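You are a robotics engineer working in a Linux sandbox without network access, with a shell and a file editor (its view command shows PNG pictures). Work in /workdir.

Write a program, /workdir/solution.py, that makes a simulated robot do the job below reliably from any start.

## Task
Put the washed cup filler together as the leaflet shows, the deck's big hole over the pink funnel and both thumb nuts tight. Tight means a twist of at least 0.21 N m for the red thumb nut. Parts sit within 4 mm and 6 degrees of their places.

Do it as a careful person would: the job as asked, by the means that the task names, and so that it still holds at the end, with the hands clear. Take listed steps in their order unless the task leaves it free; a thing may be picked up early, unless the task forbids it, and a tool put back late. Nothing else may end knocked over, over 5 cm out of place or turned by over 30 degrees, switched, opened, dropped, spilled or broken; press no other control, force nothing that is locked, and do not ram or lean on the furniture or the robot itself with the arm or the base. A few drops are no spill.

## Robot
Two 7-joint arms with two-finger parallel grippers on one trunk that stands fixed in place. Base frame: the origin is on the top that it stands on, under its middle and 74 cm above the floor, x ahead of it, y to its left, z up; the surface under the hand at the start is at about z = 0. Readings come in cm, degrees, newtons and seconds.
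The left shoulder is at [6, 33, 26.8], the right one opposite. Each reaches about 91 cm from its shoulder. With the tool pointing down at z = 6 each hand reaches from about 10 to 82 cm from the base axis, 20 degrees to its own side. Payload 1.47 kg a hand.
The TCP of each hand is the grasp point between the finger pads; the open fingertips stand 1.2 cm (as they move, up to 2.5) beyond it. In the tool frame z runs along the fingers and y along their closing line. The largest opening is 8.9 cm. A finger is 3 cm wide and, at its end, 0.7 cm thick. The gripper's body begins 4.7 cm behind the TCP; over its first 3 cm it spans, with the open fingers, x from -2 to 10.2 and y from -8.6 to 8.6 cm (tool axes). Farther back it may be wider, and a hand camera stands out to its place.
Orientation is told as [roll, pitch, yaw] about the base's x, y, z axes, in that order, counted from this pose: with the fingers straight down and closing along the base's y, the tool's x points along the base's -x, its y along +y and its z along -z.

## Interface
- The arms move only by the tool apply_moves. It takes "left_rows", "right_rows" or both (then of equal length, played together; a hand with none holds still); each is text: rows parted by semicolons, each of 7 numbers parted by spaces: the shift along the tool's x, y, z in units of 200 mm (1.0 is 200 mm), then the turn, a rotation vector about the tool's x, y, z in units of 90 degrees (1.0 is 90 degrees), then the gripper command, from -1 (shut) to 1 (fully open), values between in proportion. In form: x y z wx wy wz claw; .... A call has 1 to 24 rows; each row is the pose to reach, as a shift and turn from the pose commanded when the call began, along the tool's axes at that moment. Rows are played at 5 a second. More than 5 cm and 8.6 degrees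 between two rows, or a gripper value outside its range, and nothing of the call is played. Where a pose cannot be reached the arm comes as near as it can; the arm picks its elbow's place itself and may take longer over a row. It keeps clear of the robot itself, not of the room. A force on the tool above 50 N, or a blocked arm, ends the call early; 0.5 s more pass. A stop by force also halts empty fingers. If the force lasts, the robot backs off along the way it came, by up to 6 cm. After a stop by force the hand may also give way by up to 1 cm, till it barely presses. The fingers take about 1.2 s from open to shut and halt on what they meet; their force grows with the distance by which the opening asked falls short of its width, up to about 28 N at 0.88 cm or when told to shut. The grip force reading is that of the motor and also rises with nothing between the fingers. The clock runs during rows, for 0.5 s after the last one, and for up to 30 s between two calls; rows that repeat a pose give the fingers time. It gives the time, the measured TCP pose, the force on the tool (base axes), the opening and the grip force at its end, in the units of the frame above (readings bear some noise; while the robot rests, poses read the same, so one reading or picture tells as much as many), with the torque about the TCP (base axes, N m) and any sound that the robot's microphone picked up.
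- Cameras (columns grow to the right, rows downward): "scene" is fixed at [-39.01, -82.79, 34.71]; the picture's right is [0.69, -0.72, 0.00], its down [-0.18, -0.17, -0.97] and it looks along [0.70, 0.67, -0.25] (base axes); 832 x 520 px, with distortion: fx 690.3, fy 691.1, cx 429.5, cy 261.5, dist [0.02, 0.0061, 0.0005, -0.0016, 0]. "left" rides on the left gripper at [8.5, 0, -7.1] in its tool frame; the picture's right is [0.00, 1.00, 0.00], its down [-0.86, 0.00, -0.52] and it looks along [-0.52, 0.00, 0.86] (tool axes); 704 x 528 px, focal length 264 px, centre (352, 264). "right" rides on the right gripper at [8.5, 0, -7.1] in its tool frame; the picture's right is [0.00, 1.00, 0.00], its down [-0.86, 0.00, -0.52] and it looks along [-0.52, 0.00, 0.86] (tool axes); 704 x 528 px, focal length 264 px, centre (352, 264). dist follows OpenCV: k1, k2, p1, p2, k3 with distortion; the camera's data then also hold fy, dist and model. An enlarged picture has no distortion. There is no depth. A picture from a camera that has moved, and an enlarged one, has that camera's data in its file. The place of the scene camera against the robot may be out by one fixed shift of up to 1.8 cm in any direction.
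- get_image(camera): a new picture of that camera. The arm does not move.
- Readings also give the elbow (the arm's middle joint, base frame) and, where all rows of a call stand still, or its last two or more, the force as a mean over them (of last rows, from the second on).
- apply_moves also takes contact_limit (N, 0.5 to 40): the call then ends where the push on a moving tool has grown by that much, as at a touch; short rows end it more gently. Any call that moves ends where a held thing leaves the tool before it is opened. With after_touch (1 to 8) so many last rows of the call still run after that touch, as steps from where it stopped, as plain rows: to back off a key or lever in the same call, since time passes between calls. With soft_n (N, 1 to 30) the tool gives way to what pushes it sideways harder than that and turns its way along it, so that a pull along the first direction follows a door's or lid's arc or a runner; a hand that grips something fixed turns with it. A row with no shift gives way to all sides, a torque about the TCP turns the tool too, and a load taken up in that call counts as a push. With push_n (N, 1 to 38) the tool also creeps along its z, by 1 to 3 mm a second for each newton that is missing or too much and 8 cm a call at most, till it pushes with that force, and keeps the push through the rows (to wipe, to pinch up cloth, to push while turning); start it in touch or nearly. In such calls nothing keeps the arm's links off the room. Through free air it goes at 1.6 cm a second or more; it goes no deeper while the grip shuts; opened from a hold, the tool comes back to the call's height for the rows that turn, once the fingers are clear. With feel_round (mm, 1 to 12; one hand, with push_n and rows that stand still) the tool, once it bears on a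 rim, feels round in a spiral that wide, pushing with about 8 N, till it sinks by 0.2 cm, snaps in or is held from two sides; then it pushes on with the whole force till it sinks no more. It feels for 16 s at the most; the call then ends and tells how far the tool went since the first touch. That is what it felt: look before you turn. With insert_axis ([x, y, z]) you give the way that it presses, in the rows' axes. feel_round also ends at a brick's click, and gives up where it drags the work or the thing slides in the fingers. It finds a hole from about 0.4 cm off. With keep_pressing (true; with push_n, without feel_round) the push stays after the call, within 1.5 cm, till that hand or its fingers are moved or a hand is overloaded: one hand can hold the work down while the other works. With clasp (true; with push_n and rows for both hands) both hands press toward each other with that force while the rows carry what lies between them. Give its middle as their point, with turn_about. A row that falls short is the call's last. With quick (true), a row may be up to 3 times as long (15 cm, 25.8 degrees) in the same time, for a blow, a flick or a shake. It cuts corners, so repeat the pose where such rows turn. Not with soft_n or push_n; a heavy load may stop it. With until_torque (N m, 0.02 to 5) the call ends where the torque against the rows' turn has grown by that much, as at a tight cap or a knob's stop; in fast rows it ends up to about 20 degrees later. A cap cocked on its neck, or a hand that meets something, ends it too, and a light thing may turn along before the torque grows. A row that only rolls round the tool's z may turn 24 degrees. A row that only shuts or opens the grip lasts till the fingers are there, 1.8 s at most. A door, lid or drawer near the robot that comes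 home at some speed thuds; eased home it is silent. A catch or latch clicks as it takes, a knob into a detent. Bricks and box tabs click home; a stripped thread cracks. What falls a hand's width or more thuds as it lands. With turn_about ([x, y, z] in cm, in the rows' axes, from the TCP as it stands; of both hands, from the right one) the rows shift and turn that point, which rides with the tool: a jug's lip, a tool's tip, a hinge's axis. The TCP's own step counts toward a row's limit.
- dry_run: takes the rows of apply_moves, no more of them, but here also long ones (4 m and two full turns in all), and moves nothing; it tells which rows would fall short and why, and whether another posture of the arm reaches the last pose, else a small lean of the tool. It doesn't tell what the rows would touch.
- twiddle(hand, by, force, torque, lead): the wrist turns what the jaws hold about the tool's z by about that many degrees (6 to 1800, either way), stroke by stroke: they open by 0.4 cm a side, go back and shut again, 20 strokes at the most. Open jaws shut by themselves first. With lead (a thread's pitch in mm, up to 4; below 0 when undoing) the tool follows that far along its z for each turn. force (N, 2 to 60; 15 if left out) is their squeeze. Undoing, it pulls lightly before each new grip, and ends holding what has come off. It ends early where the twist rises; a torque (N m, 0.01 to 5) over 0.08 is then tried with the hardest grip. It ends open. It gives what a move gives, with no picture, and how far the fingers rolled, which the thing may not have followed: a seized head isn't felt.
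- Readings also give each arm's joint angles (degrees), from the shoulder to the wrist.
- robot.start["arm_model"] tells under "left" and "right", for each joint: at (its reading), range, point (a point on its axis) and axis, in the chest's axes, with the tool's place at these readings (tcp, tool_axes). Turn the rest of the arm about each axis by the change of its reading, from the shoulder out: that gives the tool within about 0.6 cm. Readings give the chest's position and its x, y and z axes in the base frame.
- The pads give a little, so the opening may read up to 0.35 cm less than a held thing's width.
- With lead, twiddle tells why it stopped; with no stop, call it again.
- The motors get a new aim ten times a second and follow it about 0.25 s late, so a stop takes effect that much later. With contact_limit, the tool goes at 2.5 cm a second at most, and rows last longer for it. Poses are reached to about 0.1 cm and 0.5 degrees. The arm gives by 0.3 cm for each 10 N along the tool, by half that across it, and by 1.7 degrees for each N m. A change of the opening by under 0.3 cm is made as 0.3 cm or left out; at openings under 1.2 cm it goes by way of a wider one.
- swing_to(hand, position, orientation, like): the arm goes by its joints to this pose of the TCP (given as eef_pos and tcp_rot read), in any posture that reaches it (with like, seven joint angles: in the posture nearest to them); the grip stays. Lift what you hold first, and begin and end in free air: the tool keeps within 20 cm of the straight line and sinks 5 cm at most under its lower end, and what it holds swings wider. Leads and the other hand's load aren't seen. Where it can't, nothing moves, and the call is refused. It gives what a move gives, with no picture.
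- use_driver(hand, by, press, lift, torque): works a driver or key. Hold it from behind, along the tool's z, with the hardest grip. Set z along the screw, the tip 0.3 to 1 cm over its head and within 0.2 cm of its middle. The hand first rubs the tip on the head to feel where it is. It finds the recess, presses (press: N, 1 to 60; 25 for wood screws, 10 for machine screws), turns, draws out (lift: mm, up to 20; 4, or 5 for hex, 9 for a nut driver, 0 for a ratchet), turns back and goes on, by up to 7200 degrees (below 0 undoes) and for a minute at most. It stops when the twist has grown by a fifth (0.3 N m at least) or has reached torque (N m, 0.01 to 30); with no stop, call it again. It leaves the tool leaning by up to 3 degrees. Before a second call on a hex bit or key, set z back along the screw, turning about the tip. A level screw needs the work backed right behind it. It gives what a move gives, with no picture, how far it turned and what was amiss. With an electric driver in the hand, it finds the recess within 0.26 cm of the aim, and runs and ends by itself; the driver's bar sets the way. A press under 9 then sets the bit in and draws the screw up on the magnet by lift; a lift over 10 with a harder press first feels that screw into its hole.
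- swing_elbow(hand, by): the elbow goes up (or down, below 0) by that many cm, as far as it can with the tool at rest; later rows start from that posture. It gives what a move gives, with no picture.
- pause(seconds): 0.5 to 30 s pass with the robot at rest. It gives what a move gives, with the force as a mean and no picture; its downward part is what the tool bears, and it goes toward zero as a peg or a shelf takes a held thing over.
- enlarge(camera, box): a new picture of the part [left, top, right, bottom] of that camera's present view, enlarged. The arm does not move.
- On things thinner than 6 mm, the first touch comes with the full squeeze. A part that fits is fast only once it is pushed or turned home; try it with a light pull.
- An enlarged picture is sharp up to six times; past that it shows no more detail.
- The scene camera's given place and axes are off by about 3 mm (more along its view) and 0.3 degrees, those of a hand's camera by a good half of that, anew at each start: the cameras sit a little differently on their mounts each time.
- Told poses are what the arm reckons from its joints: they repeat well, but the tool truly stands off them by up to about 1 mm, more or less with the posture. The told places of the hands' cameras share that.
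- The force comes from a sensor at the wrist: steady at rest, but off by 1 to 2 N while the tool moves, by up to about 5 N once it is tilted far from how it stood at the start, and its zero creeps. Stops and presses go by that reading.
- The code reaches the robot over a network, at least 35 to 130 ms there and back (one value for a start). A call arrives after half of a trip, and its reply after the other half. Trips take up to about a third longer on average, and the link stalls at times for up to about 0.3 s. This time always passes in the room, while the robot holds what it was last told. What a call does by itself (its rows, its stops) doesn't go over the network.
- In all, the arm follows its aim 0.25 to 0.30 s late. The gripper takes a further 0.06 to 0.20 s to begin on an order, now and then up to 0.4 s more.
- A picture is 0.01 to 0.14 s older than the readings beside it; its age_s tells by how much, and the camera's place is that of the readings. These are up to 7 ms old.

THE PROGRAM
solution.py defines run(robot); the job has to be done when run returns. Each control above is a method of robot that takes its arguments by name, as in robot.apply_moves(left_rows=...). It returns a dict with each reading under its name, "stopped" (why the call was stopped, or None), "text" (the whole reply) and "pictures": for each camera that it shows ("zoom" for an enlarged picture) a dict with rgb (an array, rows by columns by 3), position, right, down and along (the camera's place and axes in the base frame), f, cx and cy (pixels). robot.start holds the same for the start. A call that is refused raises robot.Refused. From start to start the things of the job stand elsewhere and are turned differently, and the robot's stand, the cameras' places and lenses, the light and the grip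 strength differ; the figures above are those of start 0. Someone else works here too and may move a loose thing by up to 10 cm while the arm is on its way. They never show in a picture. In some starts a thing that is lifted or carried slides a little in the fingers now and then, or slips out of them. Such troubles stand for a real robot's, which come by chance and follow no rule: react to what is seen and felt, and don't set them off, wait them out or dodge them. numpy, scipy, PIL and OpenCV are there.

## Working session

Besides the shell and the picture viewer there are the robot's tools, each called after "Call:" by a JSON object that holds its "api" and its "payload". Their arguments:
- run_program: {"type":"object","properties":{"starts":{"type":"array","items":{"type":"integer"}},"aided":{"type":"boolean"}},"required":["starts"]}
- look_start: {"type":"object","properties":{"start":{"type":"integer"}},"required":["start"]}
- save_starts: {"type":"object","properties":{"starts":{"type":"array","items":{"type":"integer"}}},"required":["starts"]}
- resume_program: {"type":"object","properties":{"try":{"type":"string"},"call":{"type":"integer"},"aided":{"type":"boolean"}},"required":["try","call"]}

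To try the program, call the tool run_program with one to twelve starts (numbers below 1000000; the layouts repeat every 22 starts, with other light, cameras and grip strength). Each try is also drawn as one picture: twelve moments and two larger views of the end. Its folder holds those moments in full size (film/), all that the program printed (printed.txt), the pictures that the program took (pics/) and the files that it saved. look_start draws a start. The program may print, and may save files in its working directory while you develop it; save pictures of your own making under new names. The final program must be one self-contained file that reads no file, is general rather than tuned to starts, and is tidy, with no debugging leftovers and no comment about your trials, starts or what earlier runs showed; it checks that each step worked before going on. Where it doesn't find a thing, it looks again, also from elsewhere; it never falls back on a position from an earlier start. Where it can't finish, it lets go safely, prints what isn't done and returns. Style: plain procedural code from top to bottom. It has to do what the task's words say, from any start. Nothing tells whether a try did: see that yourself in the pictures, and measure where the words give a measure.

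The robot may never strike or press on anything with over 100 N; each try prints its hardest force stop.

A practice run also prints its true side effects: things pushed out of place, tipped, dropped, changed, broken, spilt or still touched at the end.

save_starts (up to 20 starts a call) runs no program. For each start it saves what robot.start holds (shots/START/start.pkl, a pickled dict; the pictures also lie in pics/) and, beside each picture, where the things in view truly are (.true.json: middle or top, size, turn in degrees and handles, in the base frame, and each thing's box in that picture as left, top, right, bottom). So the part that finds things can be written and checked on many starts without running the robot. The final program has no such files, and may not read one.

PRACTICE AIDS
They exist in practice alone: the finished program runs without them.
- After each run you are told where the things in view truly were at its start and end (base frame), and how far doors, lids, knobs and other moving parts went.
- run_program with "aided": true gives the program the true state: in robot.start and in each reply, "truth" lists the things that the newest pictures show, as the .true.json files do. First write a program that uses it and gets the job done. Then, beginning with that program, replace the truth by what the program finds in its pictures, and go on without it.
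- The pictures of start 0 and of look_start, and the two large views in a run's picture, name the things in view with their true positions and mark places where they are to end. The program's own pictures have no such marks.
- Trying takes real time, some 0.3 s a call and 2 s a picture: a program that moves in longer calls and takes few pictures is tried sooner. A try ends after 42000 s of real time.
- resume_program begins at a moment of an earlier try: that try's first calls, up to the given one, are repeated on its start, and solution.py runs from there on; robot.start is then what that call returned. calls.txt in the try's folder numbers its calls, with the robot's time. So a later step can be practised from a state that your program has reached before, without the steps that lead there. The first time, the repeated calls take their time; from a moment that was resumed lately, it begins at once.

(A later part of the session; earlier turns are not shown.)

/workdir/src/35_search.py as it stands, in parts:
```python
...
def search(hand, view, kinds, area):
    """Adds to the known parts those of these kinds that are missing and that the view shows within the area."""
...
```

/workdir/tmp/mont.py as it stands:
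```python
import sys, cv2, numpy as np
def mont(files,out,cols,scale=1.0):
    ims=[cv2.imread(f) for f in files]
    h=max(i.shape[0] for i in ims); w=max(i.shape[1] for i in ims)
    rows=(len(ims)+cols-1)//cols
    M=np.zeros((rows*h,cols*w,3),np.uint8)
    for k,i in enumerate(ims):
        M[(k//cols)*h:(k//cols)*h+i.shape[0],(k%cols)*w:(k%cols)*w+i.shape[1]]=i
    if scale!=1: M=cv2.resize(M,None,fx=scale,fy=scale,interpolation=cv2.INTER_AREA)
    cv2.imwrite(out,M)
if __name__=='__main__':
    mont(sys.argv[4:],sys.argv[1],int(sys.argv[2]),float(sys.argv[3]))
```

Call:
{"api": "run_program", "payload": {"starts": [0,1,2,6,7,8]}}

```text
start 0: the program ran to its end; ended at 942 s after 450 calls; force stops 0; side effects: none; picture: runs/017_start0/film.png
truly, at the start (base frame, cm): filler frame middle [29.4, -13.0, 9.9], turned -90.0 degrees; filler funnel middle [49.1, 25.9, 2.6], turned -72.0 degrees; filler leg middle [18.1, 25.9, 7.2], turned -107.0 degrees; filler leg middle [22.3, 24.6, 7.2], turned -107.0 degrees; filler leg middle [26.5, 23.3, 7.2], turned -107.0 degrees; filler deck middle [24.3, 8.5, 1.3], turned -50.0 degrees; cup wheel middle [43.0, 9.0, 1.1], turned -78.0 degrees; portion tube middle [17.3, -31.9, 1.4], turned -117.0 degrees; portion tube middle [20.1, -41.8, 1.4], turned -96.0 degrees; portion tube middle [24.5, -27.5, 1.4], turned -82.0 degrees; portion tube middle [25.7, -35.3, 1.4], turned -95.0 degrees; portion tube middle [27.7, -41.8, 1.4], turned -90.0 degrees; cover wheel middle [41.0, -32.6, 1.0], turned -65.0 degrees; hopper bridge middle [24.1, -51.3, 0.5], turned -72.0 degrees; filler hopper middle [44.1, -49.6, 4.9], turned -94.0 degrees; red thumb nut middle [38.3, 21.7, 0.8], turned 92.0 degrees
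truly, at the end (base frame, cm): filler frame middle [29.4, -13.0, 9.9], turned -90.0 degrees; filler funnel middle [22.6, -13.0, 9.6], turned -136.0 degrees; filler leg middle [24.8, -18.3, 7.0], turned -147.0 degrees; filler leg middle [24.6, -7.6, 7.0], turned -20.0 degrees; filler leg middle [34.0, -13.0, 7.0], turned 131.0 degrees; filler deck middle [27.8, -13.0, 13.8], turned -90.0 degrees; cup wheel middle [27.8, -13.1, 14.2], turned -89.0 degrees; portion tube middle [30.4, -17.6, 14.6], turned -167.0 degrees; portion tube middle [25.2, -17.7, 14.6], turned -167.0 degrees; portion tube middle [22.5, -13.2, 14.6], turned -15.0 degrees; portion tube middle [25.1, -8.7, 14.6], turned -56.0 degrees; portion tube middle [30.3, -8.7, 14.6], turned -43.0 degrees; portion tube middle [33.0, -13.1, 14.6], turned -49.0 degrees; cover wheel middle [27.8, -13.0, 16.3], turned -29.0 degrees; hopper bridge middle [33.0, -13.0, 18.0], turned -89.0 degrees; filler hopper middle [32.9, -12.9, 21.2], turned -33.0 degrees

start 1: the program ran to its end; ended at 953 s after 491 calls; force stops 0; side effects: none; picture: runs/017_start1/film.png
truly, at the start (base frame, cm): filler frame middle [34.4, -13.0, 9.9], turned -90.0 degrees; filler funnel middle [49.1, 25.0, 2.6], turned -60.0 degrees; filler leg middle [20.7, 26.2, 7.2], turned -94.0 degrees; filler leg middle [25.1, 25.9, 7.2], turned -94.0 degrees; filler leg middle [29.5, 25.6, 7.2], turned -94.0 degrees; filler deck middle [19.1, 8.2, 1.3], turned -26.0 degrees; cup wheel middle [48.0, 9.1, 1.1], turned -81.0 degrees; portion tube middle [23.6, -26.9, 1.4], turned -94.0 degrees; portion tube middle [12.6, -21.3, 1.4], turned -90.0 degrees; portion tube middle [20.3, -41.5, 1.4], turned -100.0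 degrees; portion tube middle [30.8, -25.5, 1.4], turned -91.0 degrees; portion tube middle [26.6, -37.2, 1.4], turned -100.0 degrees; portion tube middle [32.7, -41.8, 1.4], turned -90.0 degrees; cover wheel middle [46.0, -32.6, 1.0], turned -65.0 degrees; hopper bridge middle [29.7, -49.2, 0.5], turned -91.0 degrees; filler hopper middle [43.8, -49.1, 4.9], turned -90.0 degrees
truly, at the end (base frame, cm): filler frame middle [34.5, -13.0, 9.9], turned -90.0 degrees; filler funnel middle [27.8, -13.0, 9.6], turned -121.0 degrees; filler leg middle [29.7, -18.4, 7.0], turned -135.0 degrees; filler leg middle [29.8, -7.6, 7.0], turned -174.0 degrees; filler leg middle [39.0, -13.0, 7.0], turned 127.0 degrees; filler deck middle [32.9, -13.1, 13.8], turned -90.0 degrees; cup wheel middle [32.9, -13.1, 14.2], turned -91.0 degrees; portion tube middle [27.8, -13.0, 14.6], turned 0.0 degrees; portion tube middle [35.5, -17.6, 14.6], turned -130.0 degrees; portion tube middle [30.4, -17.5, 14.6], turned 27.0 degrees; portion tube middle [35.7, -8.6, 14.6], turned -100.0 degrees; portion tube middle [30.4, -8.5, 14.6], turned -1.0 degrees; portion tube middle [38.2, -13.2, 14.6], turned -10.0 degrees; cover wheel middle [32.9, -13.1, 16.3], turned -31.0 degrees; hopper bridge middle [38.0, -13.1, 18.0], turned -90.0 degrees; filler hopper middle [43.8, -49.1, 4.9], turned -90.0 degrees
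Not done: no way was found to take the nut to its place

start 2: the program ran to its end; ended at 481 s after 396 calls; force stops 0; side effects: none; picture: runs/017_start2/film.png
truly, at the start (base frame, cm): filler frame middle [29.4, -13.0, 9.9], turned -90.0 degrees; filler funnel middle [47.6, 24.3, 2.6], turned -80.0 degrees; filler leg middle [14.0, 23.9, 7.2], turned -99.0 degrees; filler leg middle [18.3, 23.2, 7.2], turned -99.0 degrees; filler leg middle [22.7, 22.6, 7.2], turned -99.0 degrees; filler deck middle [24.3, 8.5, 1.3], turned -50.0 degrees; cup wheel middle [43.0, 9.0, 1.1], turned -78.0 degrees; portion tube middle [13.0, -14.3, 1.4], turned -117.0 degrees; portion tube middle [14.6, -25.4, 1.4], turned -107.0 degrees; portion tube middle [18.7, -41.8, 1.4], turned -58.0 degrees; portion tube middle [22.5, -28.1, 1.4], turned -103.0 degrees; portion tube middle [26.8, -35.8, 1.4], turned -87.0 degrees; portion tube middle [26.0, -42.0, 1.4], turned -84.0 degrees; cover wheel middle [41.0, -32.6, 1.0], turned -65.0 degrees; hopper bridge middle [21.5, -51.5, 0.5], turned -78.0 degrees; filler hopper middle [44.3, -49.8, 4.9], turned -101.0 degrees
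truly, at the end (base frame, cm): filler frame middle [29.4, -13.0, 9.9], turned -90.0 degrees; filler funnel middle [22.7, -13.0, 9.6], turned -140.0 degrees; filler leg middle [24.7, -18.4, 7.0], turned -150.0 degrees; filler leg middle [24.7, -7.7, 7.0], turned -59.0 degrees; filler leg middle [34.0, -13.0, 7.0], turned 122.0 degrees; filler deck middle [27.8, -13.1, 13.8], turned -89.0 degrees; cup wheel middle [27.9, -13.0, 14.2], turned -90.0 degrees; portion tube middle [25.4, -8.5, 14.6], turned -136.0 degrees; portion tube middle [14.6, -25.4, 1.4], turned -107.0 degrees; portion tube middle [25.3, -17.6, 14.6], turned 83.0 degrees; portion tube middle [22.7, -13.1, 14.6], turned 168.0 degrees; portion tube middle [30.5, -8.5, 14.6], turned 57.0 degrees; portion tube middle [33.1, -13.0, 14.6], turned -135.0 degrees; cover wheel middle [41.0, -32.6, 1.0], turned -65.0 degrees; hopper bridge middle [21.5, -51.5, 0.5], turned -78.0 degrees; filler hopper middle [44.3, -49.8, 4.9], turned -101.0 degrees
Not done: the hand touched something on its way to the tube

start 6: the program ran to its end; ended at 893 s after 481 calls; force stops 0; side effects: none; picture: runs/017_start6/film.png
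truly, at the start (base frame, cm): filler frame middle [29.4, -33.0, 9.9], turned -90.0 degrees; filler funnel middle [48.8, 4.6, 2.6], turned -70.0 degrees; filler leg middle [13.5, 7.1, 7.2], turned -110.0 degrees; filler leg middle [17.6, 5.6, 7.2], turned -110.0 degrees; filler leg middle [21.8, 4.1, 7.2], turned -110.0 degrees; filler deck middle [21.9, -11.6, 1.3], turned -46.0 degrees; cup wheel middle [43.0, -11.0, 1.1], turned -78.0 degrees; portion tube middle [12.2, -44.0, 1.4], turned -68.0 degrees; portion tube middle [20.6, -49.8, 1.4], turned -72.0 degrees; portion tube middle [14.2, -62.5, 1.4], turned -98.0 degrees; portion tube middle [27.2, -48.0, 1.4], turned -87.0 degrees; portion tube middle [27.7, -54.4, 1.4], turned -90.0 degrees; portion tube middle [26.7, -64.6, 1.4], turned -93.0 degrees; cover wheel middle [41.0, -52.6, 1.0], turned -65.0 degrees; hopper bridge middle [26.3, -71.6, 0.5], turned -94.0 degrees; filler hopper middle [42.4, -69.6, 4.9], turned -98.0 degrees
truly, at the end (base frame, cm): filler frame middle [29.5, -32.9, 9.9], turned -89.0 degrees; filler funnel middle [22.7, -32.9, 9.6], turned -109.0 degrees; filler leg middle [24.8, -38.3, 7.0], turned 151.0 degrees; filler leg middle [34.1, -32.9, 7.0], turned -130.0 degrees; filler deck middle [27.9, -32.9, 13.8], turned -90.0 degrees; cup wheel middle [27.9, -32.9, 14.2], turned -89.0 degrees; portion tube middle [30.6, -37.4, 14.6], turned 15.0 degrees; portion tube middle [25.4, -37.4, 14.6], turned -43.0 degrees; portion tube middle [25.3, -28.4, 14.6], turned -36.0 degrees; portion tube middle [22.7, -32.9, 14.6], turned -24.0 degrees; portion tube middle [30.4, -28.3, 14.6], turned -58.0 degrees; portion tube middle [33.1, -32.8, 14.6], turned 1.0 degrees; cover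 wheel middle [27.9, -32.9, 16.3], turned -30.0 degrees; hopper bridge middle [33.1, -33.0, 18.0], turned -89.0 degrees; filler hopper middle [33.1, -32.9, 21.2], turned -48.0 degrees; red thumb nut middle [38.3, -32.8, 19.2], turned -32.0 degrees

start 7: the program ran to its end; ended at 500 s after 328 calls; force stops 0; side effects: none; picture: runs/017_start7/film.png
truly, at the start (base frame, cm): filler frame middle [29.4, -33.0, 9.9], turned -90.0 degrees; filler funnel middle [43.7, 3.6, 2.6], turned -119.0 degrees; filler leg middle [14.7, 5.6, 7.2], turned -88.0 degrees; filler leg middle [19.1, 5.7, 7.2], turned -88.0 degrees; filler leg middle [23.4, 5.8, 7.2], turned -88.0 degrees; filler deck middle [24.3, -11.5, 1.3], turned -50.0 degrees; cup wheel middle [43.0, -11.0, 1.1], turned -78.0 degrees; portion tube middle [20.0, -46.3, 1.4], turned -71.0 degrees; portion tube middle [14.5, -56.0, 1.4], turned -83.0 degrees; portion tube middle [6.8, -59.8, 1.4], turned -67.0 degrees; portion tube middle [27.0, -48.1, 1.4], turned -94.0 degrees; portion tube middle [27.2, -55.3, 1.4], turned -84.0 degrees; portion tube middle [22.3, -62.8, 1.4], turned -111.0 degrees; cover wheel middle [41.0, -52.6, 1.0], turned -65.0 degrees; hopper bridge middle [18.8, -70.7, 0.5], turned -90.0 degrees; filler hopper middle [49.4, -69.4, 4.9], turned -84.0 degrees
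truly, at the end (base frame, cm): filler frame middle [29.4, -33.0, 9.9], turned -90.0 degrees; filler funnel middle [22.6, -33.1, 9.6], turned -159.0 degrees; filler leg middle [24.7, -27.6, 7.0], turned -150.0 degrees; filler leg middle [34.0, -33.0, 7.0], turned -124.0 degrees; filler leg middle [35.7, -29.3, 7.0], turned -114.0 degrees; filler deck middle [24.3, -11.5, 1.3], turned -50.0 degrees; cup wheel middle [43.0, -11.0, 1.1], turned -78.0 degrees; portion tube middle [20.0, -46.3, 1.4], turned -71.0 degrees; portion tube middle [14.5, -56.0, 1.4], turned -83.0 degrees; portion tube middle [6.8, -59.8, 1.4], turned -67.0 degrees; portion tube middle [27.0, -48.1, 1.4], turned -94.0 degrees; portion tube middle [27.2, -55.3, 1.4], turned -84.0 degrees; portion tube middle [22.3, -62.8, 1.4], turned -111.0 degrees; cover wheel middle [41.0, -52.6, 1.0], turned -65.0 degrees; hopper bridge middle [18.8, -70.7, 0.5], turned -90.0 degrees; filler hopper middle [49.4, -69.4, 4.9], turned -84.0 degrees
Not done: the leg was not found

start 8: the program ran to its end; ended at 932 s after 435 calls; force stops 0; side effects: none; picture: runs/017_start8/film.png
truly, at the start (base frame, cm): filler frame middle [34.4, -18.0, 9.9], turned -90.0 degrees; filler funnel middle [59.7, 8.6, 2.6], turned -79.0 degrees; filler leg middle [26.4, 23.7, 7.2], turned -116.0 degrees; filler leg middle [30.4, 21.8, 7.2], turned -116.0 degrees; filler leg middle [34.3, 19.8, 7.2], turned -116.0 degrees; filler deck middle [17.1, 1.1, 1.3], turned -82.0 degrees; cup wheel middle [43.3, 2.8, 1.1], turned -82.0 degrees; portion tube middle [16.5, -27.2, 1.4], turned -109.0 degrees; portion tube middle [17.0, -33.8, 1.4], turned -88.0 degrees; portion tube middle [14.3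, -46.5, 1.4], turned -99.0 degrees; portion tube middle [32.1, -31.0, 1.4], turned -76.0 degrees; portion tube middle [28.7, -38.7, 1.4], turned -71.0 degrees; portion tube middle [31.0, -46.0, 1.4], turned -96.0 degrees; cover wheel middle [46.0, -37.6, 1.0], turned -65.0 degrees; hopper bridge middle [29.4, -55.9, 0.5], turned -99.0 degrees; filler hopper middle [49.0, -54.9, 4.9], turned -87.0 degrees
truly, at the end (base frame, cm): filler frame middle [34.4, -18.0, 9.9], turned -90.0 degrees; filler funnel middle [27.7, -18.0, 9.6], turned -119.0 degrees; filler leg middle [29.8, -23.4, 7.0], turned -156.0 degrees; filler leg middle [29.8, -12.6, 7.0], turned -176.0 degrees; filler leg middle [39.0, -18.0, 7.0], turned 124.0 degrees; filler deck middle [32.8, -18.0, 13.8], turned -90.0 degrees; cup wheel middle [32.8, -18.1, 14.2], turned -90.0 degrees; portion tube middle [30.2, -22.6, 14.6], turned -80.0 degrees; portion tube middle [35.4, -22.6, 14.6], turned -69.0 degrees; portion tube middle [27.6, -18.1, 14.6], turned 1.0 degrees; portion tube middle [35.5, -13.5, 14.6], turned -68.0 degrees; portion tube middle [30.3, -13.5, 14.6], turned -12.0 degrees; portion tube middle [38.0, -18.1, 14.6], turned -45.0 degrees; cover wheel middle [32.8, -18.0, 16.3], turned -30.0 degrees; hopper bridge middle [37.9, -17.9, 18.0], turned -90.0 degrees; filler hopper middle [38.0, -18.0, 21.2], turned -37.0 degrees
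```

```bash
cd /workdir; cat > tmp/sum.sh <<'EOF'
#!/bin/sh
# troubles of a run, with the lines before them
for d in /workdir/runs/$1_start*; do echo "#### $d"; grep -v "likely\|dry run:" $d/log.txt | grep -B${2:-3} "TROUBLE" | cut -c1-${3:-200}; done
EOF
chmod +x tmp/sum.sh; tmp/sum.sh 017; du -sh runs/017_start0; df -h /workdir | tail -1
```

```text
#### /workdir/runs/017_start0
#### /workdir/runs/017_start1
   twiddle None 890.0 6 [43.08, -12.95, 21.1] [1.0, 0.4, -50.4] 4.25 22, 0.24] | right_wrist_torque: [-0.02, 0.03, -0.02] | right_grip_width: 4.16 | right_grip_force: 0.0 | right_joint angles: [-32.8,
   twiddle the twist at the wrist rose to the torque asked for 233.0 5 [43.2, -12.98, 21.07] [-0.8, -0.2, 168.8] 4.16 width: 4.16 | right_grip_force: 0.1 | right_joint angles: [-32.8, -33.8, -7.9, 121
[v146]   check [0.35 0.24 0.18] [ 0.1 -0.5 -0. ] fit 0.91
TROUBLE the nut does not sit in its place
--
   width 2.84 28.0 [3.9, 0.4, -0.1]
[v148]   in hand [-0.08  0.05  0.03] [ 0.1  1.  -0. ] fit 0.93 2.84
   stopped: stopped in row 5 (right hand): the held thing left the tool; the commanded pose is now the measured  [0.3, 0.0, -0.2] [43.2, -13.16, 24.56]
TROUBLE the right arm did not get where it was sent (stopped in row 5 (right hand): the held thing left the tool; the commanded pose is now the measured one)
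[v149]== 15 nut time 882 calls 438
TROUBLE the nut was not found
== 15 nut time 940 calls 485
TROUBLE no way was found to take the nut to its place
#### /workdir/runs/017_start2
== 7 tube time 314 calls 253
grasp right cost 2.8 lean 0 pick [ 21.  -7. 203.] put [ 35.  45. 125.] yaw 280 j3 13.4
[v84]   before grasp [ 28.11 -34.07  -0.  ] moved [2.1 0. ] fit 0.15
TROUBLE the tube is no longer where it was seen
== 7 tube time 324 calls 260
grasp right cost 2.7 lean 0 pick [ 21.  -7. 193.] put [ 35.  45. 125.] yaw 280 j3 -5.6
[v85][v86]   recheck tube [ 26.7 -35.6] fit 0.00
TROUBLE something near the tube has been moved
--
[v120]   before grasp [ 14.63 -25.38  -0.  ] moved [0.04 0.  ] fit 0.96
   reckon 0.79 0.16
   reckon 3.38 0.16
TROUBLE the hand touched something on its way to the tube
--
[v121]   before grasp [ 14.66 -25.35  -0.  ] moved [0.06 0.  ] fit 0.97
   reckon 0.89 0.16
   reckon 3.5 0.16
TROUBLE the hand touched something on its way to the tube
--
[v122]   before grasp [ 14.61 -25.4   -0.  ] moved [0.12 0.  ] fit 0.97
   reckon 0.94 0.38
   reckon 3.49 0.34
TROUBLE the hand touched something on its way to the tube
--
[v123]   before grasp [ 14.63 -25.36  -0.  ] moved [0.03 0.  ] fit 0.96
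   reckon 0.92 0.19
   reckon 3.62 0.19
TROUBLE the hand touched something on its way to the tube
#### /workdir/runs/017_start6
== 9 tube time 309 calls 251
grasp right cost 4.0 lean -18 pick [ 27. -35. 175.] put [ 17.   1. 141.] yaw 220 j3 1.0
[v85]   before grasp [ 26.86 -49.6   -0.  ] moved [1.6 0. ] fit 0.20
TROUBLE the tube is no longer where it was seen
== 9 tube time 317 calls 257
grasp right cost 3.8 lean -18 pick [ 27. -35. 175.] put [ 17.   1. 141.] yaw 220 j3 -7.9
[v86][v87]   recheck tube [ 27.2 -48. ] fit 0.00
TROUBLE something near the tube has been moved
#### /workdir/runs/017_start7
[v27]   check [ 0.02 -0.03  0.04] [ 0.1 -0.2 -0. ] fit 0.96
== 1 leg time 91 calls 87
   reckon 58.16 72.01
TROUBLE the left arm did not get where it was sent (out of reach)
--
[v32]   in hand [-0.16  0.03  0.08] [ 0.1  0.5 -0. ] fit 0.96 1.81
   heard thud 133.2
   stopped: stopped in row 16 (right hand): the held thing left the tool; the commanded pose is now the measured [0.6, 0.1, 0.0] [33.65, -32.88, 33.82]
TROUBLE the right arm did not get where it was sent (stopped in row 16 (right hand): the held thing left the tool; the commanded pose is now the measured one)
--
[v61]   pressed, left -0.20 [0.3, -1.0, 0.2] [0.13, 0.05, -0.02]
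[v62]   check [ 0.1  -0.08 -0.12] [-0.7 -0.4 -0. ] fit 0.97
== 3 leg time 264 calls 196
TROUBLE the leg was not found
== 3 leg time 319 calls 228
TROUBLE the leg was not found
== 3 leg time 379 calls 262
   reckon 0.21 0.36
TROUBLE the leg was not found
== 3 leg time 437 calls 295
TROUBLE the leg was not found
#### /workdir/runs/017_start8
99M	runs/017_start0
/dev/vda        252G  2.4G   79G   3% /
```

View /workdir/runs/017_start0/film.png

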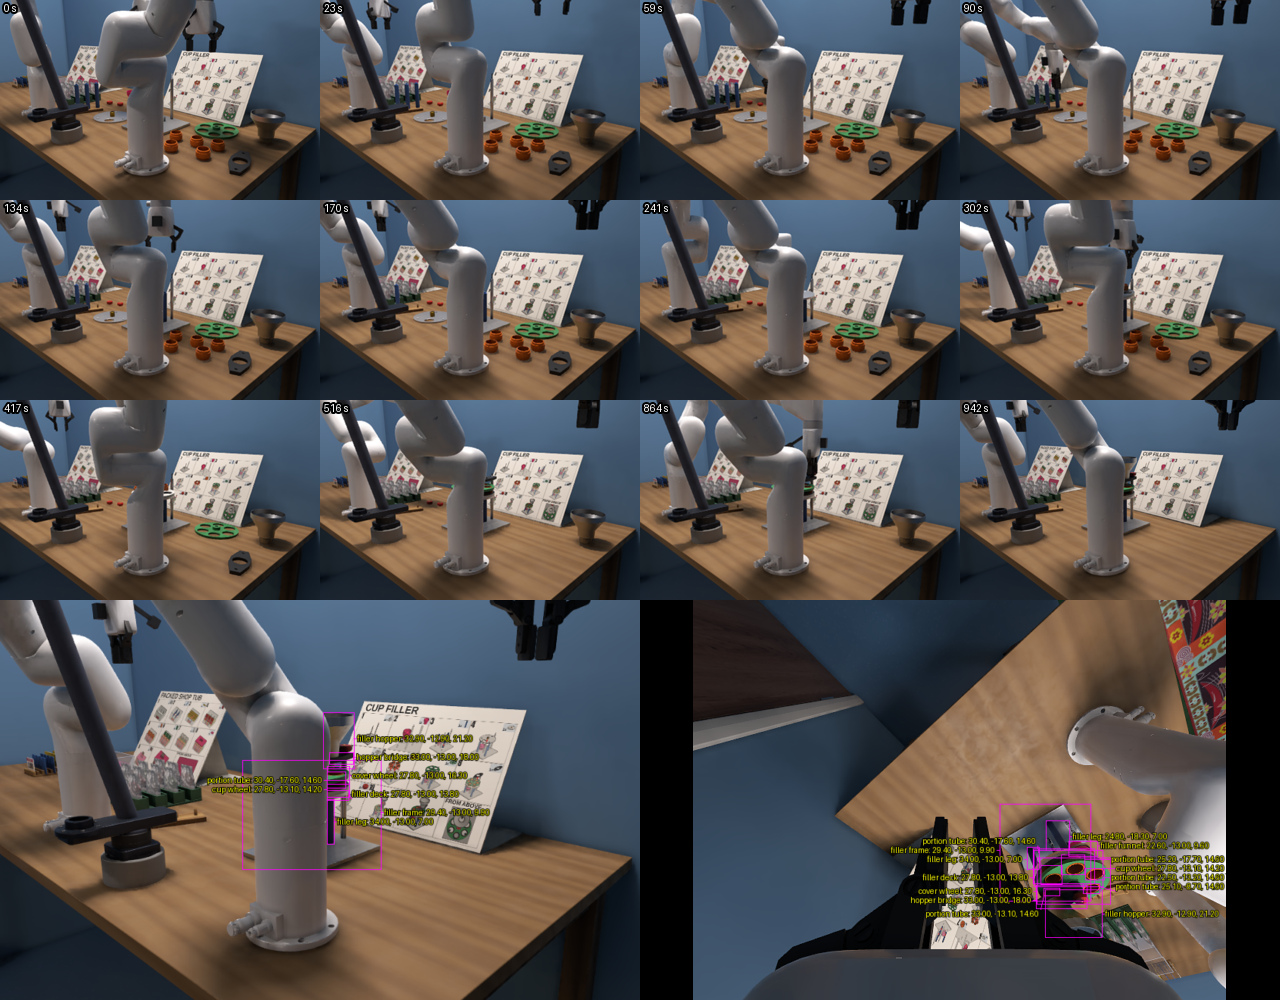

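```bash
cd /workdir && grep -A24 "== 1[45] nut" runs/017_start1/log.txt | grep -v "likely" | cut -c1-150 | head -70; echo; grep -h twiddle runs/017_start[068]/log.txt | cut -c1-120; echo; grep -A22 "== 11 tube" runs/017_start2/log.txt | cut -c1-250 | head -24
```

```text
== 14 nut time 480 calls 367
grasp right cost 3.4 lean 0 pick [ 54.  56. 126.] put [ 33.  37. 126.] yaw 270 j3 9.2
[v131]   before grasp [36.2  11.92  0.  ] moved [0.09 0.  ] fit 0.92
   width 2.84 28.3 [0.1, 0.0, -0.3]
[v132]   in hand [ 0.18  0.1  -0.14] [0.  1.3 0. ] fit 0.94 2.84
   reckon 0.2 0.21
[v133]   in hand [ 0.17  0.08 -0.12] [-0.1  1.3 -0. ] fit 0.95 2.84
[v134]   assembly True [ 32.65 -13.17] -0.3 fit 0.82
[v135]   assembly False [ 32.67 -13.18] 0.24 fit 0.64
[v136]   in hand [ 0.07  0.01 -0.03] [ 0.   0.1 -0. ] fit 0.91 2.84
   local [ 0.03 -0.04  0.  ] fit 0.68
[v137]   stopped: stopped in row 7 (right hand): the force on the tool changed by as much as was asked; the commanded  [-0.2, 0.0, -0.2] [32.73, -13.2
   stopped: stopped in row 5 (right hand): the force on the tool changed by as much as was asked; the commanded  [3.9, 3.1, -0.9] [32.81, -13.23, 21.8
   pressed, left 0.17 [3.9, 3.1, -0.9] [-0.02, -0.05, -0.02]
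   twiddle None 1160.0 7 [32.74, -13.01, 21.36] [-1.0, 1.0, 9.5] 4.16 -0.23] | right_wrist_torque: [0.02, 0.03, -0.02] | right_grip_width: 4.16 | righ
   twiddle None 890.0 6 [32.81, -13.0, 21.05] [-0.7, 0.7, 19.1] 4.16 .3, -0.01] | right_wrist_torque: [0.05, 0.06, -0.02] | right_grip_width: 4.16 | r
   twiddle the twist at the wrist rose to the torque asked for 109.0 3 [32.85, -13.04, 21.02] [0.6, -0.1, 139.1] 4.16 p_width: 4.16 | right_grip_force
[v138]   check [0.15 0.06 0.1 ] [-1.7 -0.7 -0. ] fit 0.93
== 15 nut time 660 calls 392
grasp left cost 4.2 lean 0 pick [ 32. -17. 137.] put [ 59. -51. 141.] yaw 90 j3 -5.9
[v139]   before grasp [36.54 24.01  0.  ] moved [0.03 0.  ] fit 0.93
   width 2.88 27.8 [-0.1, 0.0, 0.5]
[v140]   in hand [ 0.13  0.   -0.18] [ 0.   1.5 -0. ] fit 0.95 2.88
[v141]   in hand [ 0.15  0.02 -0.13] [ 0.1  1.4 -0. ] fit 0.92 2.88
[v142]   assembly True [ 32.52 -13.04] -0.21 fit 0.85
[v143]   assembly False [ 32.56 -13.04] -0.41 fit 0.42
[v144]   in hand [ 0.04 -0.01 -0.02] [-0.   0.4  0. ] fit 0.87 2.88
   local [ 0.11 -0.03  0.  ] fit 0.57
[v145]   stopped: stopped in row 7 (left hand): the force on the tool changed by as much as was asked; the commanded p [2.2, -2.1, 0.6] [43.2, -12.99,
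   stopped: stopped in row 3 (left hand): the force on the tool changed by as much as was asked; the commanded p [0.5, -0.6, 1.3] [43.2, -12.99, 21.82
   stopped: stopped in row 3 (left hand): the force on the tool changed by as much as was asked; the commanded p [0.3, -0.4, 1.2] [43.2, -13.0, 21.82]
   pressed, left 0.22 [0.3, -0.4, 1.2] [0.01, -0.19, 0.04]
   twiddle None 1050.0 7 [43.23, -12.95, 21.35] [1.2, 1.5, -59.9] 4.31 17, 0.2] | right_wrist_torque: [-0.01, 0.01, -0.03] | right_grip_width: 4.16 | 
   twiddle None 890.0 6 [43.08, -12.95, 21.1] [1.0, 0.4, -50.4] 4.25 22, 0.24] | right_wrist_torque: [-0.02, 0.03, -0.02] | right_grip_width: 4.16 | r
   twiddle the twist at the wrist rose to the torque asked for 233.0 5 [43.2, -12.98, 21.07] [-0.8, -0.2, 168.8] 4.16 width: 4.16 | right_grip_force: 
[v146]   check [0.35 0.24 0.18] [ 0.1 -0.5 -0. ] fit 0.91
TROUBLE the nut does not sit in its place
== 15 nut time 862 calls 421
   dry run: [[42.0, 28.0, 118.0], [42.0, 28.0, 118.0], [42.0, 28.0, 118.0]] 9 right hand would fall short: row 4, 5, 6, 7, 8, 9 (row 4: joint 7 at its
   dry run: [[42.0, 28.0, 118.0], [42.0, 28.0, 118.0]] 6 right hand would fall short: row 4, 5, 6 (row 4: joint 7 at its end (1 is at the shoulder); s
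grasp right cost 7.3 lean 0 pick [ 42.  28. 298.] put [ 42.  28. 298.] yaw 90 j3 -7.9
[v147]   before grasp [ 43.16 -13.13  18.68] moved [0.05 0.  ] fit 0.94
   width 2.84 28.0 [3.9, 0.4, -0.1]
[v148]   in hand [-0.08  0.05  0.03] [ 0.1  1.  -0. ] fit 0.93 2.84
   stopped: stopped in row 5 (right hand): the held thing left the tool; the commanded pose is now the measured  [0.3, 0.0, -0.2] [43.2, -13.16, 24.56
TROUBLE the right arm did not get where it was sent (stopped in row 5 (right hand): the held thing left the tool; the commanded pose is now the measur
[v149]== 15 nut time 882 calls 438
TROUBLE the nut was not found
== 15 nut time 940 calls 485
TROUBLE no way was found to take the nut to its place

   twiddle None 1030.0 7 [27.81, -13.02, 21.59] [0.3, 0.1, -39.2] 4.19  -0.23] | right_wrist_torque: [0.01, -0.06, -0.01
   twiddle None 890.0 6 [27.78, -13.0, 21.4] [-0.1, -0.3, -29.8] 4.19 9, -0.29] | right_wrist_torque: [0.0, -0.06, -0.01
   twiddle the twist at the wrist rose to the torque asked for 259.0 5 [27.78, -13.0, 21.13] [-0.3, 0.5, 102.5] 4.16 wid
   twiddle None 1060.0 7 [38.17, -12.91, 21.65] [0.2, 0.8, -69.7] 4.19 08, -0.35] | right_wrist_torque: [0.0, -0.04, 0.0
   twiddle None 890.0 6 [38.18, -13.01, 21.47] [1.1, 0.7, -60.7] 4.19 1, -0.27] | right_wrist_torque: [0.0, -0.04, -0.01
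   twiddle the twist at the wrist rose to the torque asked for 205.0 4 [38.16, -13.01, 21.45] [-0.5, -1.3, 74.7] 4.19 wi
   twiddle None 1080.0 7 [27.85, -32.97, 21.34] [0.6, 1.7, 87.4] 4.15 01, 0.18] | right_wrist_torque: [-0.03, -0.04, 0.0
   twiddle None 980.0 6 [27.99, -32.99, 21.15] [-0.4, 1.1, 6.2] 4.15 , -0.01] | right_wrist_torque: [-0.02, -0.03, 0.0] 
   twiddle the twist at the wrist rose to the torque asked for 121.0 4 [27.98, -33.04, 21.07] [0.1, -0.9, 173.6] 4.15 ip
   twiddle None 1030.0 7 [38.32, -32.95, 21.34] [1.6, 1.5, -43.9] 4.39 -0.07, -0.43] | right_wrist_torque: [0.0, -0.04, 
   twiddle None 890.0 6 [38.29, -32.94, 21.11] [2.1, 0.7, -34.0] 4.15 17, -0.16] | right_wrist_torque: [0.0, -0.05, -0.0
   twiddle the twist at the wrist rose to the torque asked for 249.0 4 [38.26, -32.89, 21.13] [-1.7, -0.9, 134.7] 4.2 ip
   twiddle None 1060.0 7 [32.79, -18.05, 21.69] [0.8, 1.0, -70.4] 4.29 0.2, -0.72] | right_wrist_torque: [0.0, 0.07, 0.0
   twiddle None 900.0 6 [32.81, -18.02, 21.58] [0.5, 1.2, -71.2] 4.21 .3, -0.52] | right_wrist_torque: [-0.07, 0.04, 0.0
   twiddle the twist at the wrist rose to the torque asked for 205.0 4 [32.77, -18.03, 21.55] [0.0, -1.5, 66.1] 4.21 wid
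   twiddle None 1130.0 7 [43.27, -17.97, 21.32] [0.0, 1.8, 40.3] 4.37  0.2, -0.65] | right_wrist_torque: [-0.06, 0.04, -
   twiddle None 900.0 6 [43.26, -18.0, 21.03] [0.6, 1.5, 39.7] 4.33 2, 0.38, -0.44] | right_wrist_torque: [-0.06, 0.05, 
   twiddle the twist at the wrist rose to the torque asked for 130.0 4 [43.31, -18.01, 21.07] [-0.5, -1.7, -160.0] 4.29 

== 11 tube time 436 calls 358
grasp right cost 12.5 lean -18 pick [ 12.  40. 220.] put [ 30.  32. 191.] yaw 200 j3 -3.8
[v120]   before grasp [ 14.63 -25.38  -0.  ] moved [0.04 0.  ] fit 0.96
   reckon 0.79 0.16
   reckon 3.38 0.16
TROUBLE the hand touched something on its way to the tube
== 11 tube time 447 calls 366
grasp right cost 12.0 lean -18 pick [ 12.  40. 220.] put [ 30.  32. 191.] yaw 200 j3 4.4
[v121]   before grasp [ 14.66 -25.35  -0.  ] moved [0.06 0.  ] fit 0.97
   reckon 0.89 0.16
   reckon 3.5 0.16
TROUBLE the hand touched something on its way to the tube
== 11 tube time 458 calls 376
grasp right cost 12.1 lean -18 pick [ 12.  40. 220.] put [ 30.  32. 191.] yaw 200 j3 5.4
[v122]   before grasp [ 14.61 -25.4   -0.  ] moved [0.12 0.  ] fit 0.97
   reckon 0.94 0.38
   reckon 3.49 0.34
TROUBLE the hand touched something on its way to the tube
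== 11 tube time 468 calls 386
grasp right cost 12.0 lean -18 pick [ 12.  40. 220.] put [ 30.  32. 191.] yaw 200 j3 4.6
[v123]   before grasp [ 14.63 -25.36  -0.  ] moved [0.03 0.  ] fit 0.96
   reckon 0.92 0.19
   reckon 3.62 0.19
TROUBLE the hand touched something on its way to the tube
```

```bash
cd /workdir && grep -A32 "== 1 leg time 91" runs/017_start7/log.txt | cut -c1-260; for s in 0 1 2 6 7 8; do echo -n "$s: "; grep -c "dry run:" runs/017_start$s/log.txt; done; grep -h "heard" runs/017_start*/log.txt
```

```text
== 1 leg time 91 calls 87
   reckon 58.16 72.01
TROUBLE the left arm did not get where it was sent (out of reach)
== 1 leg time 98 calls 90
   reckon 0.2 0.26
grasp right cost 5.9 lean 10 pick [ 42.  66. 246.] put [ 28.   0. 220.] yaw 140 j3 1.2
calibrated right [ 0.05  0.23  0.11  0.09 -0.05  0.26] [ 27.81 -33.01] -0.14 score 0.84
[v28][v29][v30][v31]   before grasp [23.44  5.73  1.2 ] moved [0.07 0.  ] fit 0.97
   width 1.81 27.4 [0.6, -0.2, 0.0]
[v32]   in hand [-0.16  0.03  0.08] [ 0.1  0.5 -0. ] fit 0.96 1.81
   heard thud 133.2
   stopped: stopped in row 16 (right hand): the held thing left the tool; the commanded pose is now the measured [0.6, 0.1, 0.0] [33.65, -32.88, 33.82]
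TROUBLE the right arm did not get where it was sent (stopped in row 16 (right hand): the held thing left the tool; the commanded pose is now the measured one)
[v33]== 1 leg time 136 calls 112
[v34]   leg [ 25.  -82.7] likely 0.32 fit 0.33
[v35]   leg [ 27.5 -79.3] likely 0.29 fit 0.23
[v36]   leg [14.7  5.6] likely 0.31 fit 0.88
[v37]   leg [10.8  4.9] likely 0.30 fit 0.34
[v38]   leg [  9.2 -77.1] likely 0.32 fit 0.30
[v39]   leg [ 10.8 -87.3] likely 0.31 fit 0.15
[v40]   leg [ 10.2 -85.7] likely 0.30 fit 0.12
[v41]   leg [ 18.9 -87.9] likely 0.28 fit 0.15
[v42]   leg [ 24.1 -87.9] likely 0.27 fit 0.14
[v43]   leg [ 18.2 -78.9] likely 0.30 fit 0.11
[v44]   leg [ 69.6 -90. ] likely 0.31 fit 0.04
[v45]   leg [ 18.8 -78.7] likely 0.30 fit 0.35
[v46]   leg [ 17.4 -85. ] likely 0.30 fit 0.29
[v47]   leg [ 19.2 -76.9] likely 0.29 fit 0.36
[v48]   leg [ 16.6 -83.3] likely 0.29 fit 0.13
grasp right cost 6.1 lean 10 pick [ 41.  72. 252.] put [ 28.   0. 221.] yaw 140 j3 -0.6
[v49]   before grasp [19.    5.63  1.2 ] moved [0.05 0.  ] fit 0.97
   width 1.81 28.1 [0.2, -0.7, 0.5]
[v50]   in hand [-0.08  0.03  0.06] [0.4 0.3 0. ] fit 0.96 1.81
0: 2
1: 2
2: 17
6: 12
7: 10
8: 2
   heard thud 133.2
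```

```bash
cd /workdir && cat > tmp/slides.py <<'EOF'
import re,sys,glob,numpy as np
np.set_printoptions(precision=2,suppress=True,linewidth=200)
num=r'\[([-\d. e]+)\]'
from collections import defaultdict
first=defaultdict(list); chk=defaultdict(list); loc=defaultdict(list)
for d in sorted(glob.glob(f'/workdir/runs/{sys.argv[1]}_start*')):
    seq=[];kind=None
    for l in open(d+'/log.txt'):
        m=re.search(r'== (\d+) (.*) time',l)
        if m: kind=m.group(2); seq=[]; step=m.group(1)
        m=re.search(r'in hand '+num+' '+num+r' fit ([\d.]+)',l)
        if m:
            v=np.array((m.group(1)+' '+m.group(2)).split(),float); seq.append(v)
            if len(seq)==1: first[kind].append(np.r_[v,float(m.group(3))])
            dv=v-seq[0] if len(seq)==2 else v*(len(seq)>2)
            if abs(dv[:3]).max()>0.14 or abs(dv[3:]).max()>1.8: print(d[-10:],step,kind,len(seq),dv,m.group(3))
        m=re.search(r'check '+num+' '+num+r' fit ([\d.]+)',l)
        if m: chk[kind].append(np.array((m.group(1)+' '+m.group(2)+' '+m.group(3)).split(),float))
for name,D in(('first',first),('check',chk)):
    for k,v in D.items(): v=np.array(v); print(name,k,len(v),'mean',v.mean(0),'maxabs',abs(v[:,:6]).max(0),'minfit',v[:,6].min())
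EOF
python3 tmp/slides.py 017; grep -h "pressed" runs/017_start*/log.txt | sed 's/.*left //' | awk '{print $1}' | sort -n | tr '\n' ' '; grep -h "dry run:" runs/017_start[267]/log.txt | cut -c1-230 | head -30
```

```text
017_start0 1 leg 2 [-0.03 -0.01  0.19  0.1   0.5  -0.  ] 0.93
017_start0 2 leg 2 [ 0.21 -0.01 -0.05 -0.3  -0.8   0.1 ] 0.89
017_start0 2 leg 3 [-0.33  0.    0.28 -0.4   1.3   0.  ] 0.86
017_start1 2 leg 2 [-0.17 -0.02  0.13  0.2   0.5   0.  ] 0.95
017_start1 3 leg 2 [-0.24  0.    0.19  0.3   0.8  -0.1 ] 0.91
017_start1 12 cover wheel 4 [ 0.06  0.02 -0.02  0.1  -2.3  -0.1 ] 0.91
017_start6 2 leg 3 [-0.26 -0.03  0.2  -0.    0.5   0.  ] 0.91
017_start7 2 leg 3 [-0.22  0.04  0.15 -0.    0.2   1.  ] 0.89
017_start8 2 leg 2 [-0.15 -0.01  0.1   0.1   0.2  -0.1 ] 0.95
first funnel 6 mean [ 0.02 -0.01 -0.01  0.05 -0.1   0.05  0.89] maxabs [0.08 0.04 0.04 0.1  0.2  0.3 ] minfit 0.88
first leg 18 mean [-0.18  0.01  0.13  0.03  0.82 -0.01  0.94] maxabs [0.38 0.06 0.22 0.8  1.8  0.1 ] minfit 0.91
first deck 5 mean [ 0.   -0.01 -0.05  0.1  -0.02 -0.2   0.93] maxabs [0.06 0.04 0.11 0.2  0.2  0.4 ] minfit 0.92
first cup wheel 5 mean [ 0.01 -0.   -0.03 -0.04  0.08 -0.02  0.94] maxabs [0.04 0.04 0.07 0.2  0.2  0.3 ] minfit 0.92
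first tube 29 mean [-0.01  0.03  0.02  0.03  0.12  0.01  0.96] maxabs [0.09 0.09 0.1  0.3  0.5  0.9 ] minfit 0.9
first cover wheel 4 mean [ 0.    0.04  0.    0.    0.1  -0.12  0.92] maxabs [0.04 0.09 0.02 0.1  0.2  0.3 ] minfit 0.91
first bridge 4 mean [-0.01  0.04 -0.03 -0.05  0.15  0.15  0.89] maxabs [0.1  0.08 0.07 0.2  0.4  0.2 ] minfit 0.86
first nut 9 mean [ 0.11  0.02 -0.11 -0.01  1.22  0.    0.95] maxabs [0.2  0.1  0.19 0.2  1.5  0.  ] minfit 0.93
first hopper 3 mean [ 0.01  0.06 -0.03  0.1   0.    0.    0.87] maxabs [0.03 0.08 0.05 0.2  0.2  0.  ] minfit 0.86
check funnel 6 mean [ 0.04  0.01  0.03  0.12 -0.08  0.    0.97] maxabs [0.09 0.07 0.09 0.2  0.2  0.  ] minfit 0.96
check leg 17 mean [-0.01  0.01 -0.09  0.   -0.03  0.    0.97] maxabs [0.11 0.09 0.17 0.7  0.6  0.  ] minfit 0.89
check deck 5 mean [-0.    0.01  0.1  -0.06 -0.02  0.    0.89] maxabs [0.02 0.05 0.12 0.1  0.1  0.4 ] minfit 0.87
check cup wheel 5 mean [ 0.02 -0.02  0.11 -0.08 -0.06  0.06  0.91] maxabs [0.05 0.1  0.13 0.1  0.1  0.3 ] minfit 0.88
check tube 29 mean [ 0.01 -0.    0.04  0.03  0.1   0.    0.98] maxabs [0.1  0.1  0.09 2.1  2.   0.  ] minfit 0.9
check cover wheel 4 mean [ 0.1   0.04  0.07  0.   -0.07  0.08  0.92] maxabs [0.18 0.14 0.08 0.2  0.3  0.4 ] minfit 0.91
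check bridge 4 mean [ 0.04 -0.01  0.04 -0.02 -0.08 -0.03  0.92] maxabs [0.16 0.03 0.05 0.3  0.4  0.2 ] minfit 0.89
check nut 8 mean [ 0.1   0.04  0.18 -0.31 -0.61  0.    0.93] maxabs [0.35 0.24 0.26 1.7  1.1  0.  ] minfit 0.91
check hopper 3 mean [ 0.03 -0.02  0.07 -0.1   0.    0.    0.89] maxabs [0.06 0.05 0.08 0.2  0.   0.  ] minfit 0.89
-0.27 -0.27 -0.26 -0.25 -0.24 -0.23 -0.23 -0.22 -0.22 -0.21 -0.21 -0.21 -0.21 -0.21 -0.20 -0.20 -0.20 -0.20 -0.20 -0.20 -0.20 -0.19 -0.19 -0.19 -0.19 -0.18 -0.18 -0.18 -0.18 -0.17 -0.17 -0.16 -0.16 -0.16 -0.14 -0.13 -0.13 -0.13 -0.13 -0.12 -0.12 -0.12 -0.11 -0.10 -0.10 -0.09 -0.00 0.02 0.02 0.02 0.03 0.05 0.05 0.06 0.06 0.06 0.06 0.07 0.07 0.07 0.08 0.08 0.09 0.09 0.09 0.09 0.09 0.09 0.10 0.11 0.13 0.13 0.13 0.14 0.15 0.16 0.17 0.17 0.19 0.22 0.24 0.56 0.64 0.65 0.69 0.71 0.76 2.21    dry run: [[58.0, 73.0, 73.0], [58.0, 73.0, 73.0], [34.0, 36.0, 65.0]] 11 right hand would fall short: row 5, 6 (row 5: the arm would meet the other arm; short by 9.2 cm and 0.0 degrees; another posture of the arm reaches the la
   dry run: [[58.0, 73.0, 73.0], [58.0, 73.0, 73.0]] 6 right hand would fall short: row 5, 6 (row 5: the arm would meet the other arm; short by 9.2 cm and 0.0 degrees; another posture of the arm reaches the last pos
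   dry run: [[58.0, 73.0, 103.0], [58.0, 73.0, 103.0], [34.0, 36.0, 65.0]] 11 right hand would fall short: row 5, 6 (row 5: the arm would meet the other arm; short by 7.6 cm and 0.0 degrees; another posture of the arm reaches the 
   dry run: [[58.0, 73.0, 103.0], [58.0, 73.0, 103.0]] 6 right hand would fall short: row 5, 6 (row 5: the arm would meet the other arm; short by 7.6 cm and 0.0 degrees; another posture of the arm reaches the last pos
   dry run: [[16.0, -37.0, 207.0], [16.0, -37.0, 207.0], [44.0, -65.0, 295.0]] 11 left hand would fall short: row 10, 11 (row 10: joint 7 at its end (1 is at the shoulder); short by 0.4 cm and 12.0 degrees; another posture of the 
   dry run: [[16.0, -38.0, 198.0], [16.0, -38.0, 198.0], [45.0, -65.0, 305.0]] 12 left hand would fall short: row 10, 11, 12 (row 10: the arm would meet the robot's body; short by 0.4 cm and 15.0 degrees; another posture of the ar
   dry run: [[17.0, -37.0, 207.0], [17.0, -37.0, 207.0], [44.0, -64.0, 294.0]] 11 left hand would fall short: row 10, 11 (row 10: joint 7 at its end (1 is at the shoulder); short by 0.4 cm and 13.0 degrees; another posture of the 
   dry run: [[13.0, -49.0, 179.0], [13.0, -49.0, 179.0], [55.0, -70.0, 180.0]] 13 left hand would fall short: row 12 (row 12: the arm is stretched; short by 0.9 cm and 0.0 degrees; another posture of the arm reaches the last pose)
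   dry run: [[13.0, -49.0, 179.0], [13.0, -49.0, 179.0], [56.0, -70.0, 180.0]] 13 left hand would fall short: row 12, 13 (row 12: the arm is stretched; short by 5.0 cm and 3.0 degrees; another posture of the arm reaches the last p
   dry run: [[13.0, -49.0, 169.0], [13.0, -49.0, 169.0], [55.0, -70.0, 150.0]] 13 left hand would fall short: row 12 (row 12: the arm is stretched; short by 3.4 cm and 3.0 degrees; another posture of the arm reaches the last pose)
   dry run: [[13.0, -48.0, 188.0], [13.0, -48.0, 188.0], [55.0, -69.0, 210.0]] 12 left hand would fall short: row 11 (row 11: the arm is stretched; short by 3.2 cm and 0.0 degrees; another posture of the arm reaches the last pose)
   dry run: [[17.0, 15.0, 235.0], [17.0, 15.0, 235.0], [27.0, 50.0, 190.0]] 12 right hand would fall short: row 4, 5, 6, 7, 8, 9 (row 4: joint 2, 7 at its end (1 is at the shoulder); short by 1.0 cm and 57.0 degrees; another postu
   dry run: [[17.0, 15.0, 235.0], [17.0, 15.0, 235.0]] 6 right hand would fall short: row 4, 5, 6 (row 4: joint 2, 7 at its end (1 is at the shoulder); short by 1.0 cm and 57.0 degrees; another posture of the arm reac
   dry run: [[17.0, 16.0, 236.0], [17.0, 16.0, 236.0], [26.0, 50.0, 190.0]] 12 right hand would fall short: row 4, 5, 6, 7, 8, 9 (row 4: joint 2, 7 at its end (1 is at the shoulder); short by 0.8 cm and 49.0 degrees; another postu
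   dry run: [[17.0, 16.0, 236.0], [17.0, 16.0, 236.0]] 6 right hand would fall short: row 4, 5, 6 (row 4: joint 2, 7 at its end (1 is at the shoulder); short by 0.8 cm and 49.0 degrees; another posture of the arm reac
   dry run: [[18.0, 15.0, 235.0], [18.0, 15.0, 235.0], [27.0, 50.0, 199.0]] 11 right hand would fall short: row 4, 5, 6, 7, 8 (row 4: joint 2, 7 at its end (1 is at the shoulder); short by 1.1 cm and 66.0 degrees; another posture 
   dry run: [[18.0, 15.0, 235.0], [18.0, 15.0, 235.0]] 6 right hand would fall short: row 4, 5, 6 (row 4: joint 2, 7 at its end (1 is at the shoulder); short by 1.1 cm and 66.0 degrees; another posture of the arm reac
   dry run: [[52.0, -34.0, 214.0], [52.0, -34.0, 214.0], [68.0, -76.0, 216.0]] 11 left hand would fall short: row 11 (row 11: the arm would meet the other arm; short by 10.2 cm and 0.0 degrees; no clear posture reaches the last po
   dry run: [[52.0, -34.0, 254.0], [52.0, -34.0, 254.0], [68.0, -76.0, 256.0]] 12 left hand would fall short: row 11 (row 11: the arm is stretched; short by 4.1 cm and 3.0 degrees; another posture of the arm reaches the last pose)
   dry run: [[52.0, -34.0, 114.0], [52.0, -34.0, 114.0], [68.0, -76.0, 116.0]] 11 left hand would fall short: row 10, 11 (row 10: the arm is stretched; short by 4.1 cm and 3.0 degrees; another posture of the arm reaches the last p
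   dry run: [[52.0, -34.0, 124.0], [52.0, -34.0, 124.0], [68.0, -76.0, 126.0]] 11 left hand would fall short: row 10, 11 (row 10: the arm is stretched; short by 14.3 cm and 12.0 degrees; another posture of the arm reaches the last
   dry run: [[51.0, -34.0, 214.0], [51.0, -34.0, 214.0], [68.0, -76.0, 216.0]] 11 left hand would fall short: row 11 (row 11: the arm would meet the other arm; short by 13.3 cm and 0.0 degrees; no clear posture reaches the last po
   dry run: [[52.0, -34.0, 274.0], [52.0, -34.0, 274.0], [68.0, -76.0, 286.0]] 12 left hand would fall short: row 11, 12 (row 11: the arm is stretched; short by 7.8 cm and 4.0 degrees; no clear posture reaches the last pose from h
   dry run: [[40.0, 73.0, 93.0], [40.0, 73.0, 93.0], [20.0, 17.0, 127.0]] 11 right hand would fall short: row 4, 5, 6, 7, 8 (row 4: the arm would meet the robot's body; short by 2.2 cm and 50.0 degrees; another posture of the arm 
   dry run: [[40.0, 73.0, 93.0], [40.0, 73.0, 93.0]] 6 right hand would fall short: row 4, 5, 6 (row 4: the arm would meet the robot's body; short by 2.2 cm and 50.0 degrees; another posture of the arm reaches the l
   dry run: [[40.0, 72.0, 92.0], [40.0, 72.0, 92.0], [19.0, 16.0, 116.0]] 12 right hand would fall short: row 4, 5, 6, 7, 8, 9 (row 4: the arm would meet the robot's body; short by 2.1 cm and 48.0 degrees; another posture of the a
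   dry run: [[40.0, 72.0, 92.0], [40.0, 72.0, 92.0]] 6 right hand would fall short: row 4, 5, 6 (row 4: the arm would meet the robot's body; short by 2.1 cm and 48.0 degrees; another posture of the arm reaches the l
   dry run: [[44.0, -62.0, 301.0], [44.0, -62.0, 301.0], [27.0, -0.0, 180.0]] 12 right hand would fall short: row 4, 5, 6, 7, 8, 9 (row 4: joint 7 at its end (1 is at the shoulder); short by 0.3 cm and 6.0 degrees; another posture
   dry run: [[44.0, -62.0, 301.0], [44.0, -62.0, 301.0]] 6 right hand would fall short: row 4, 5, 6 (row 4: joint 7 at its end (1 is at the shoulder); short by 0.3 cm and 6.0 degrees; another posture of the arm reaches 
   dry run: [[48.0, -38.0, 218.0], [48.0, -38.0, 218.0], [68.0, -76.0, 216.0]] 11 left hand would fall short: row 11 (row 11: the arm would meet the other arm; short by 8.5 cm and 0.0 degrees; no clear posture reaches the last pos
```

```bash
cd /workdir/runs && python3 ../tmp/mont.py ../tmp/m1.png 3 0.72 017_start1/v142.jpg 017_start1/v143.jpg 017_start1/v145.jpg 017_start1/v146.jpg 017_start7/v033.jpg 017_start2/v084.jpg
```

```text
(no output)
```

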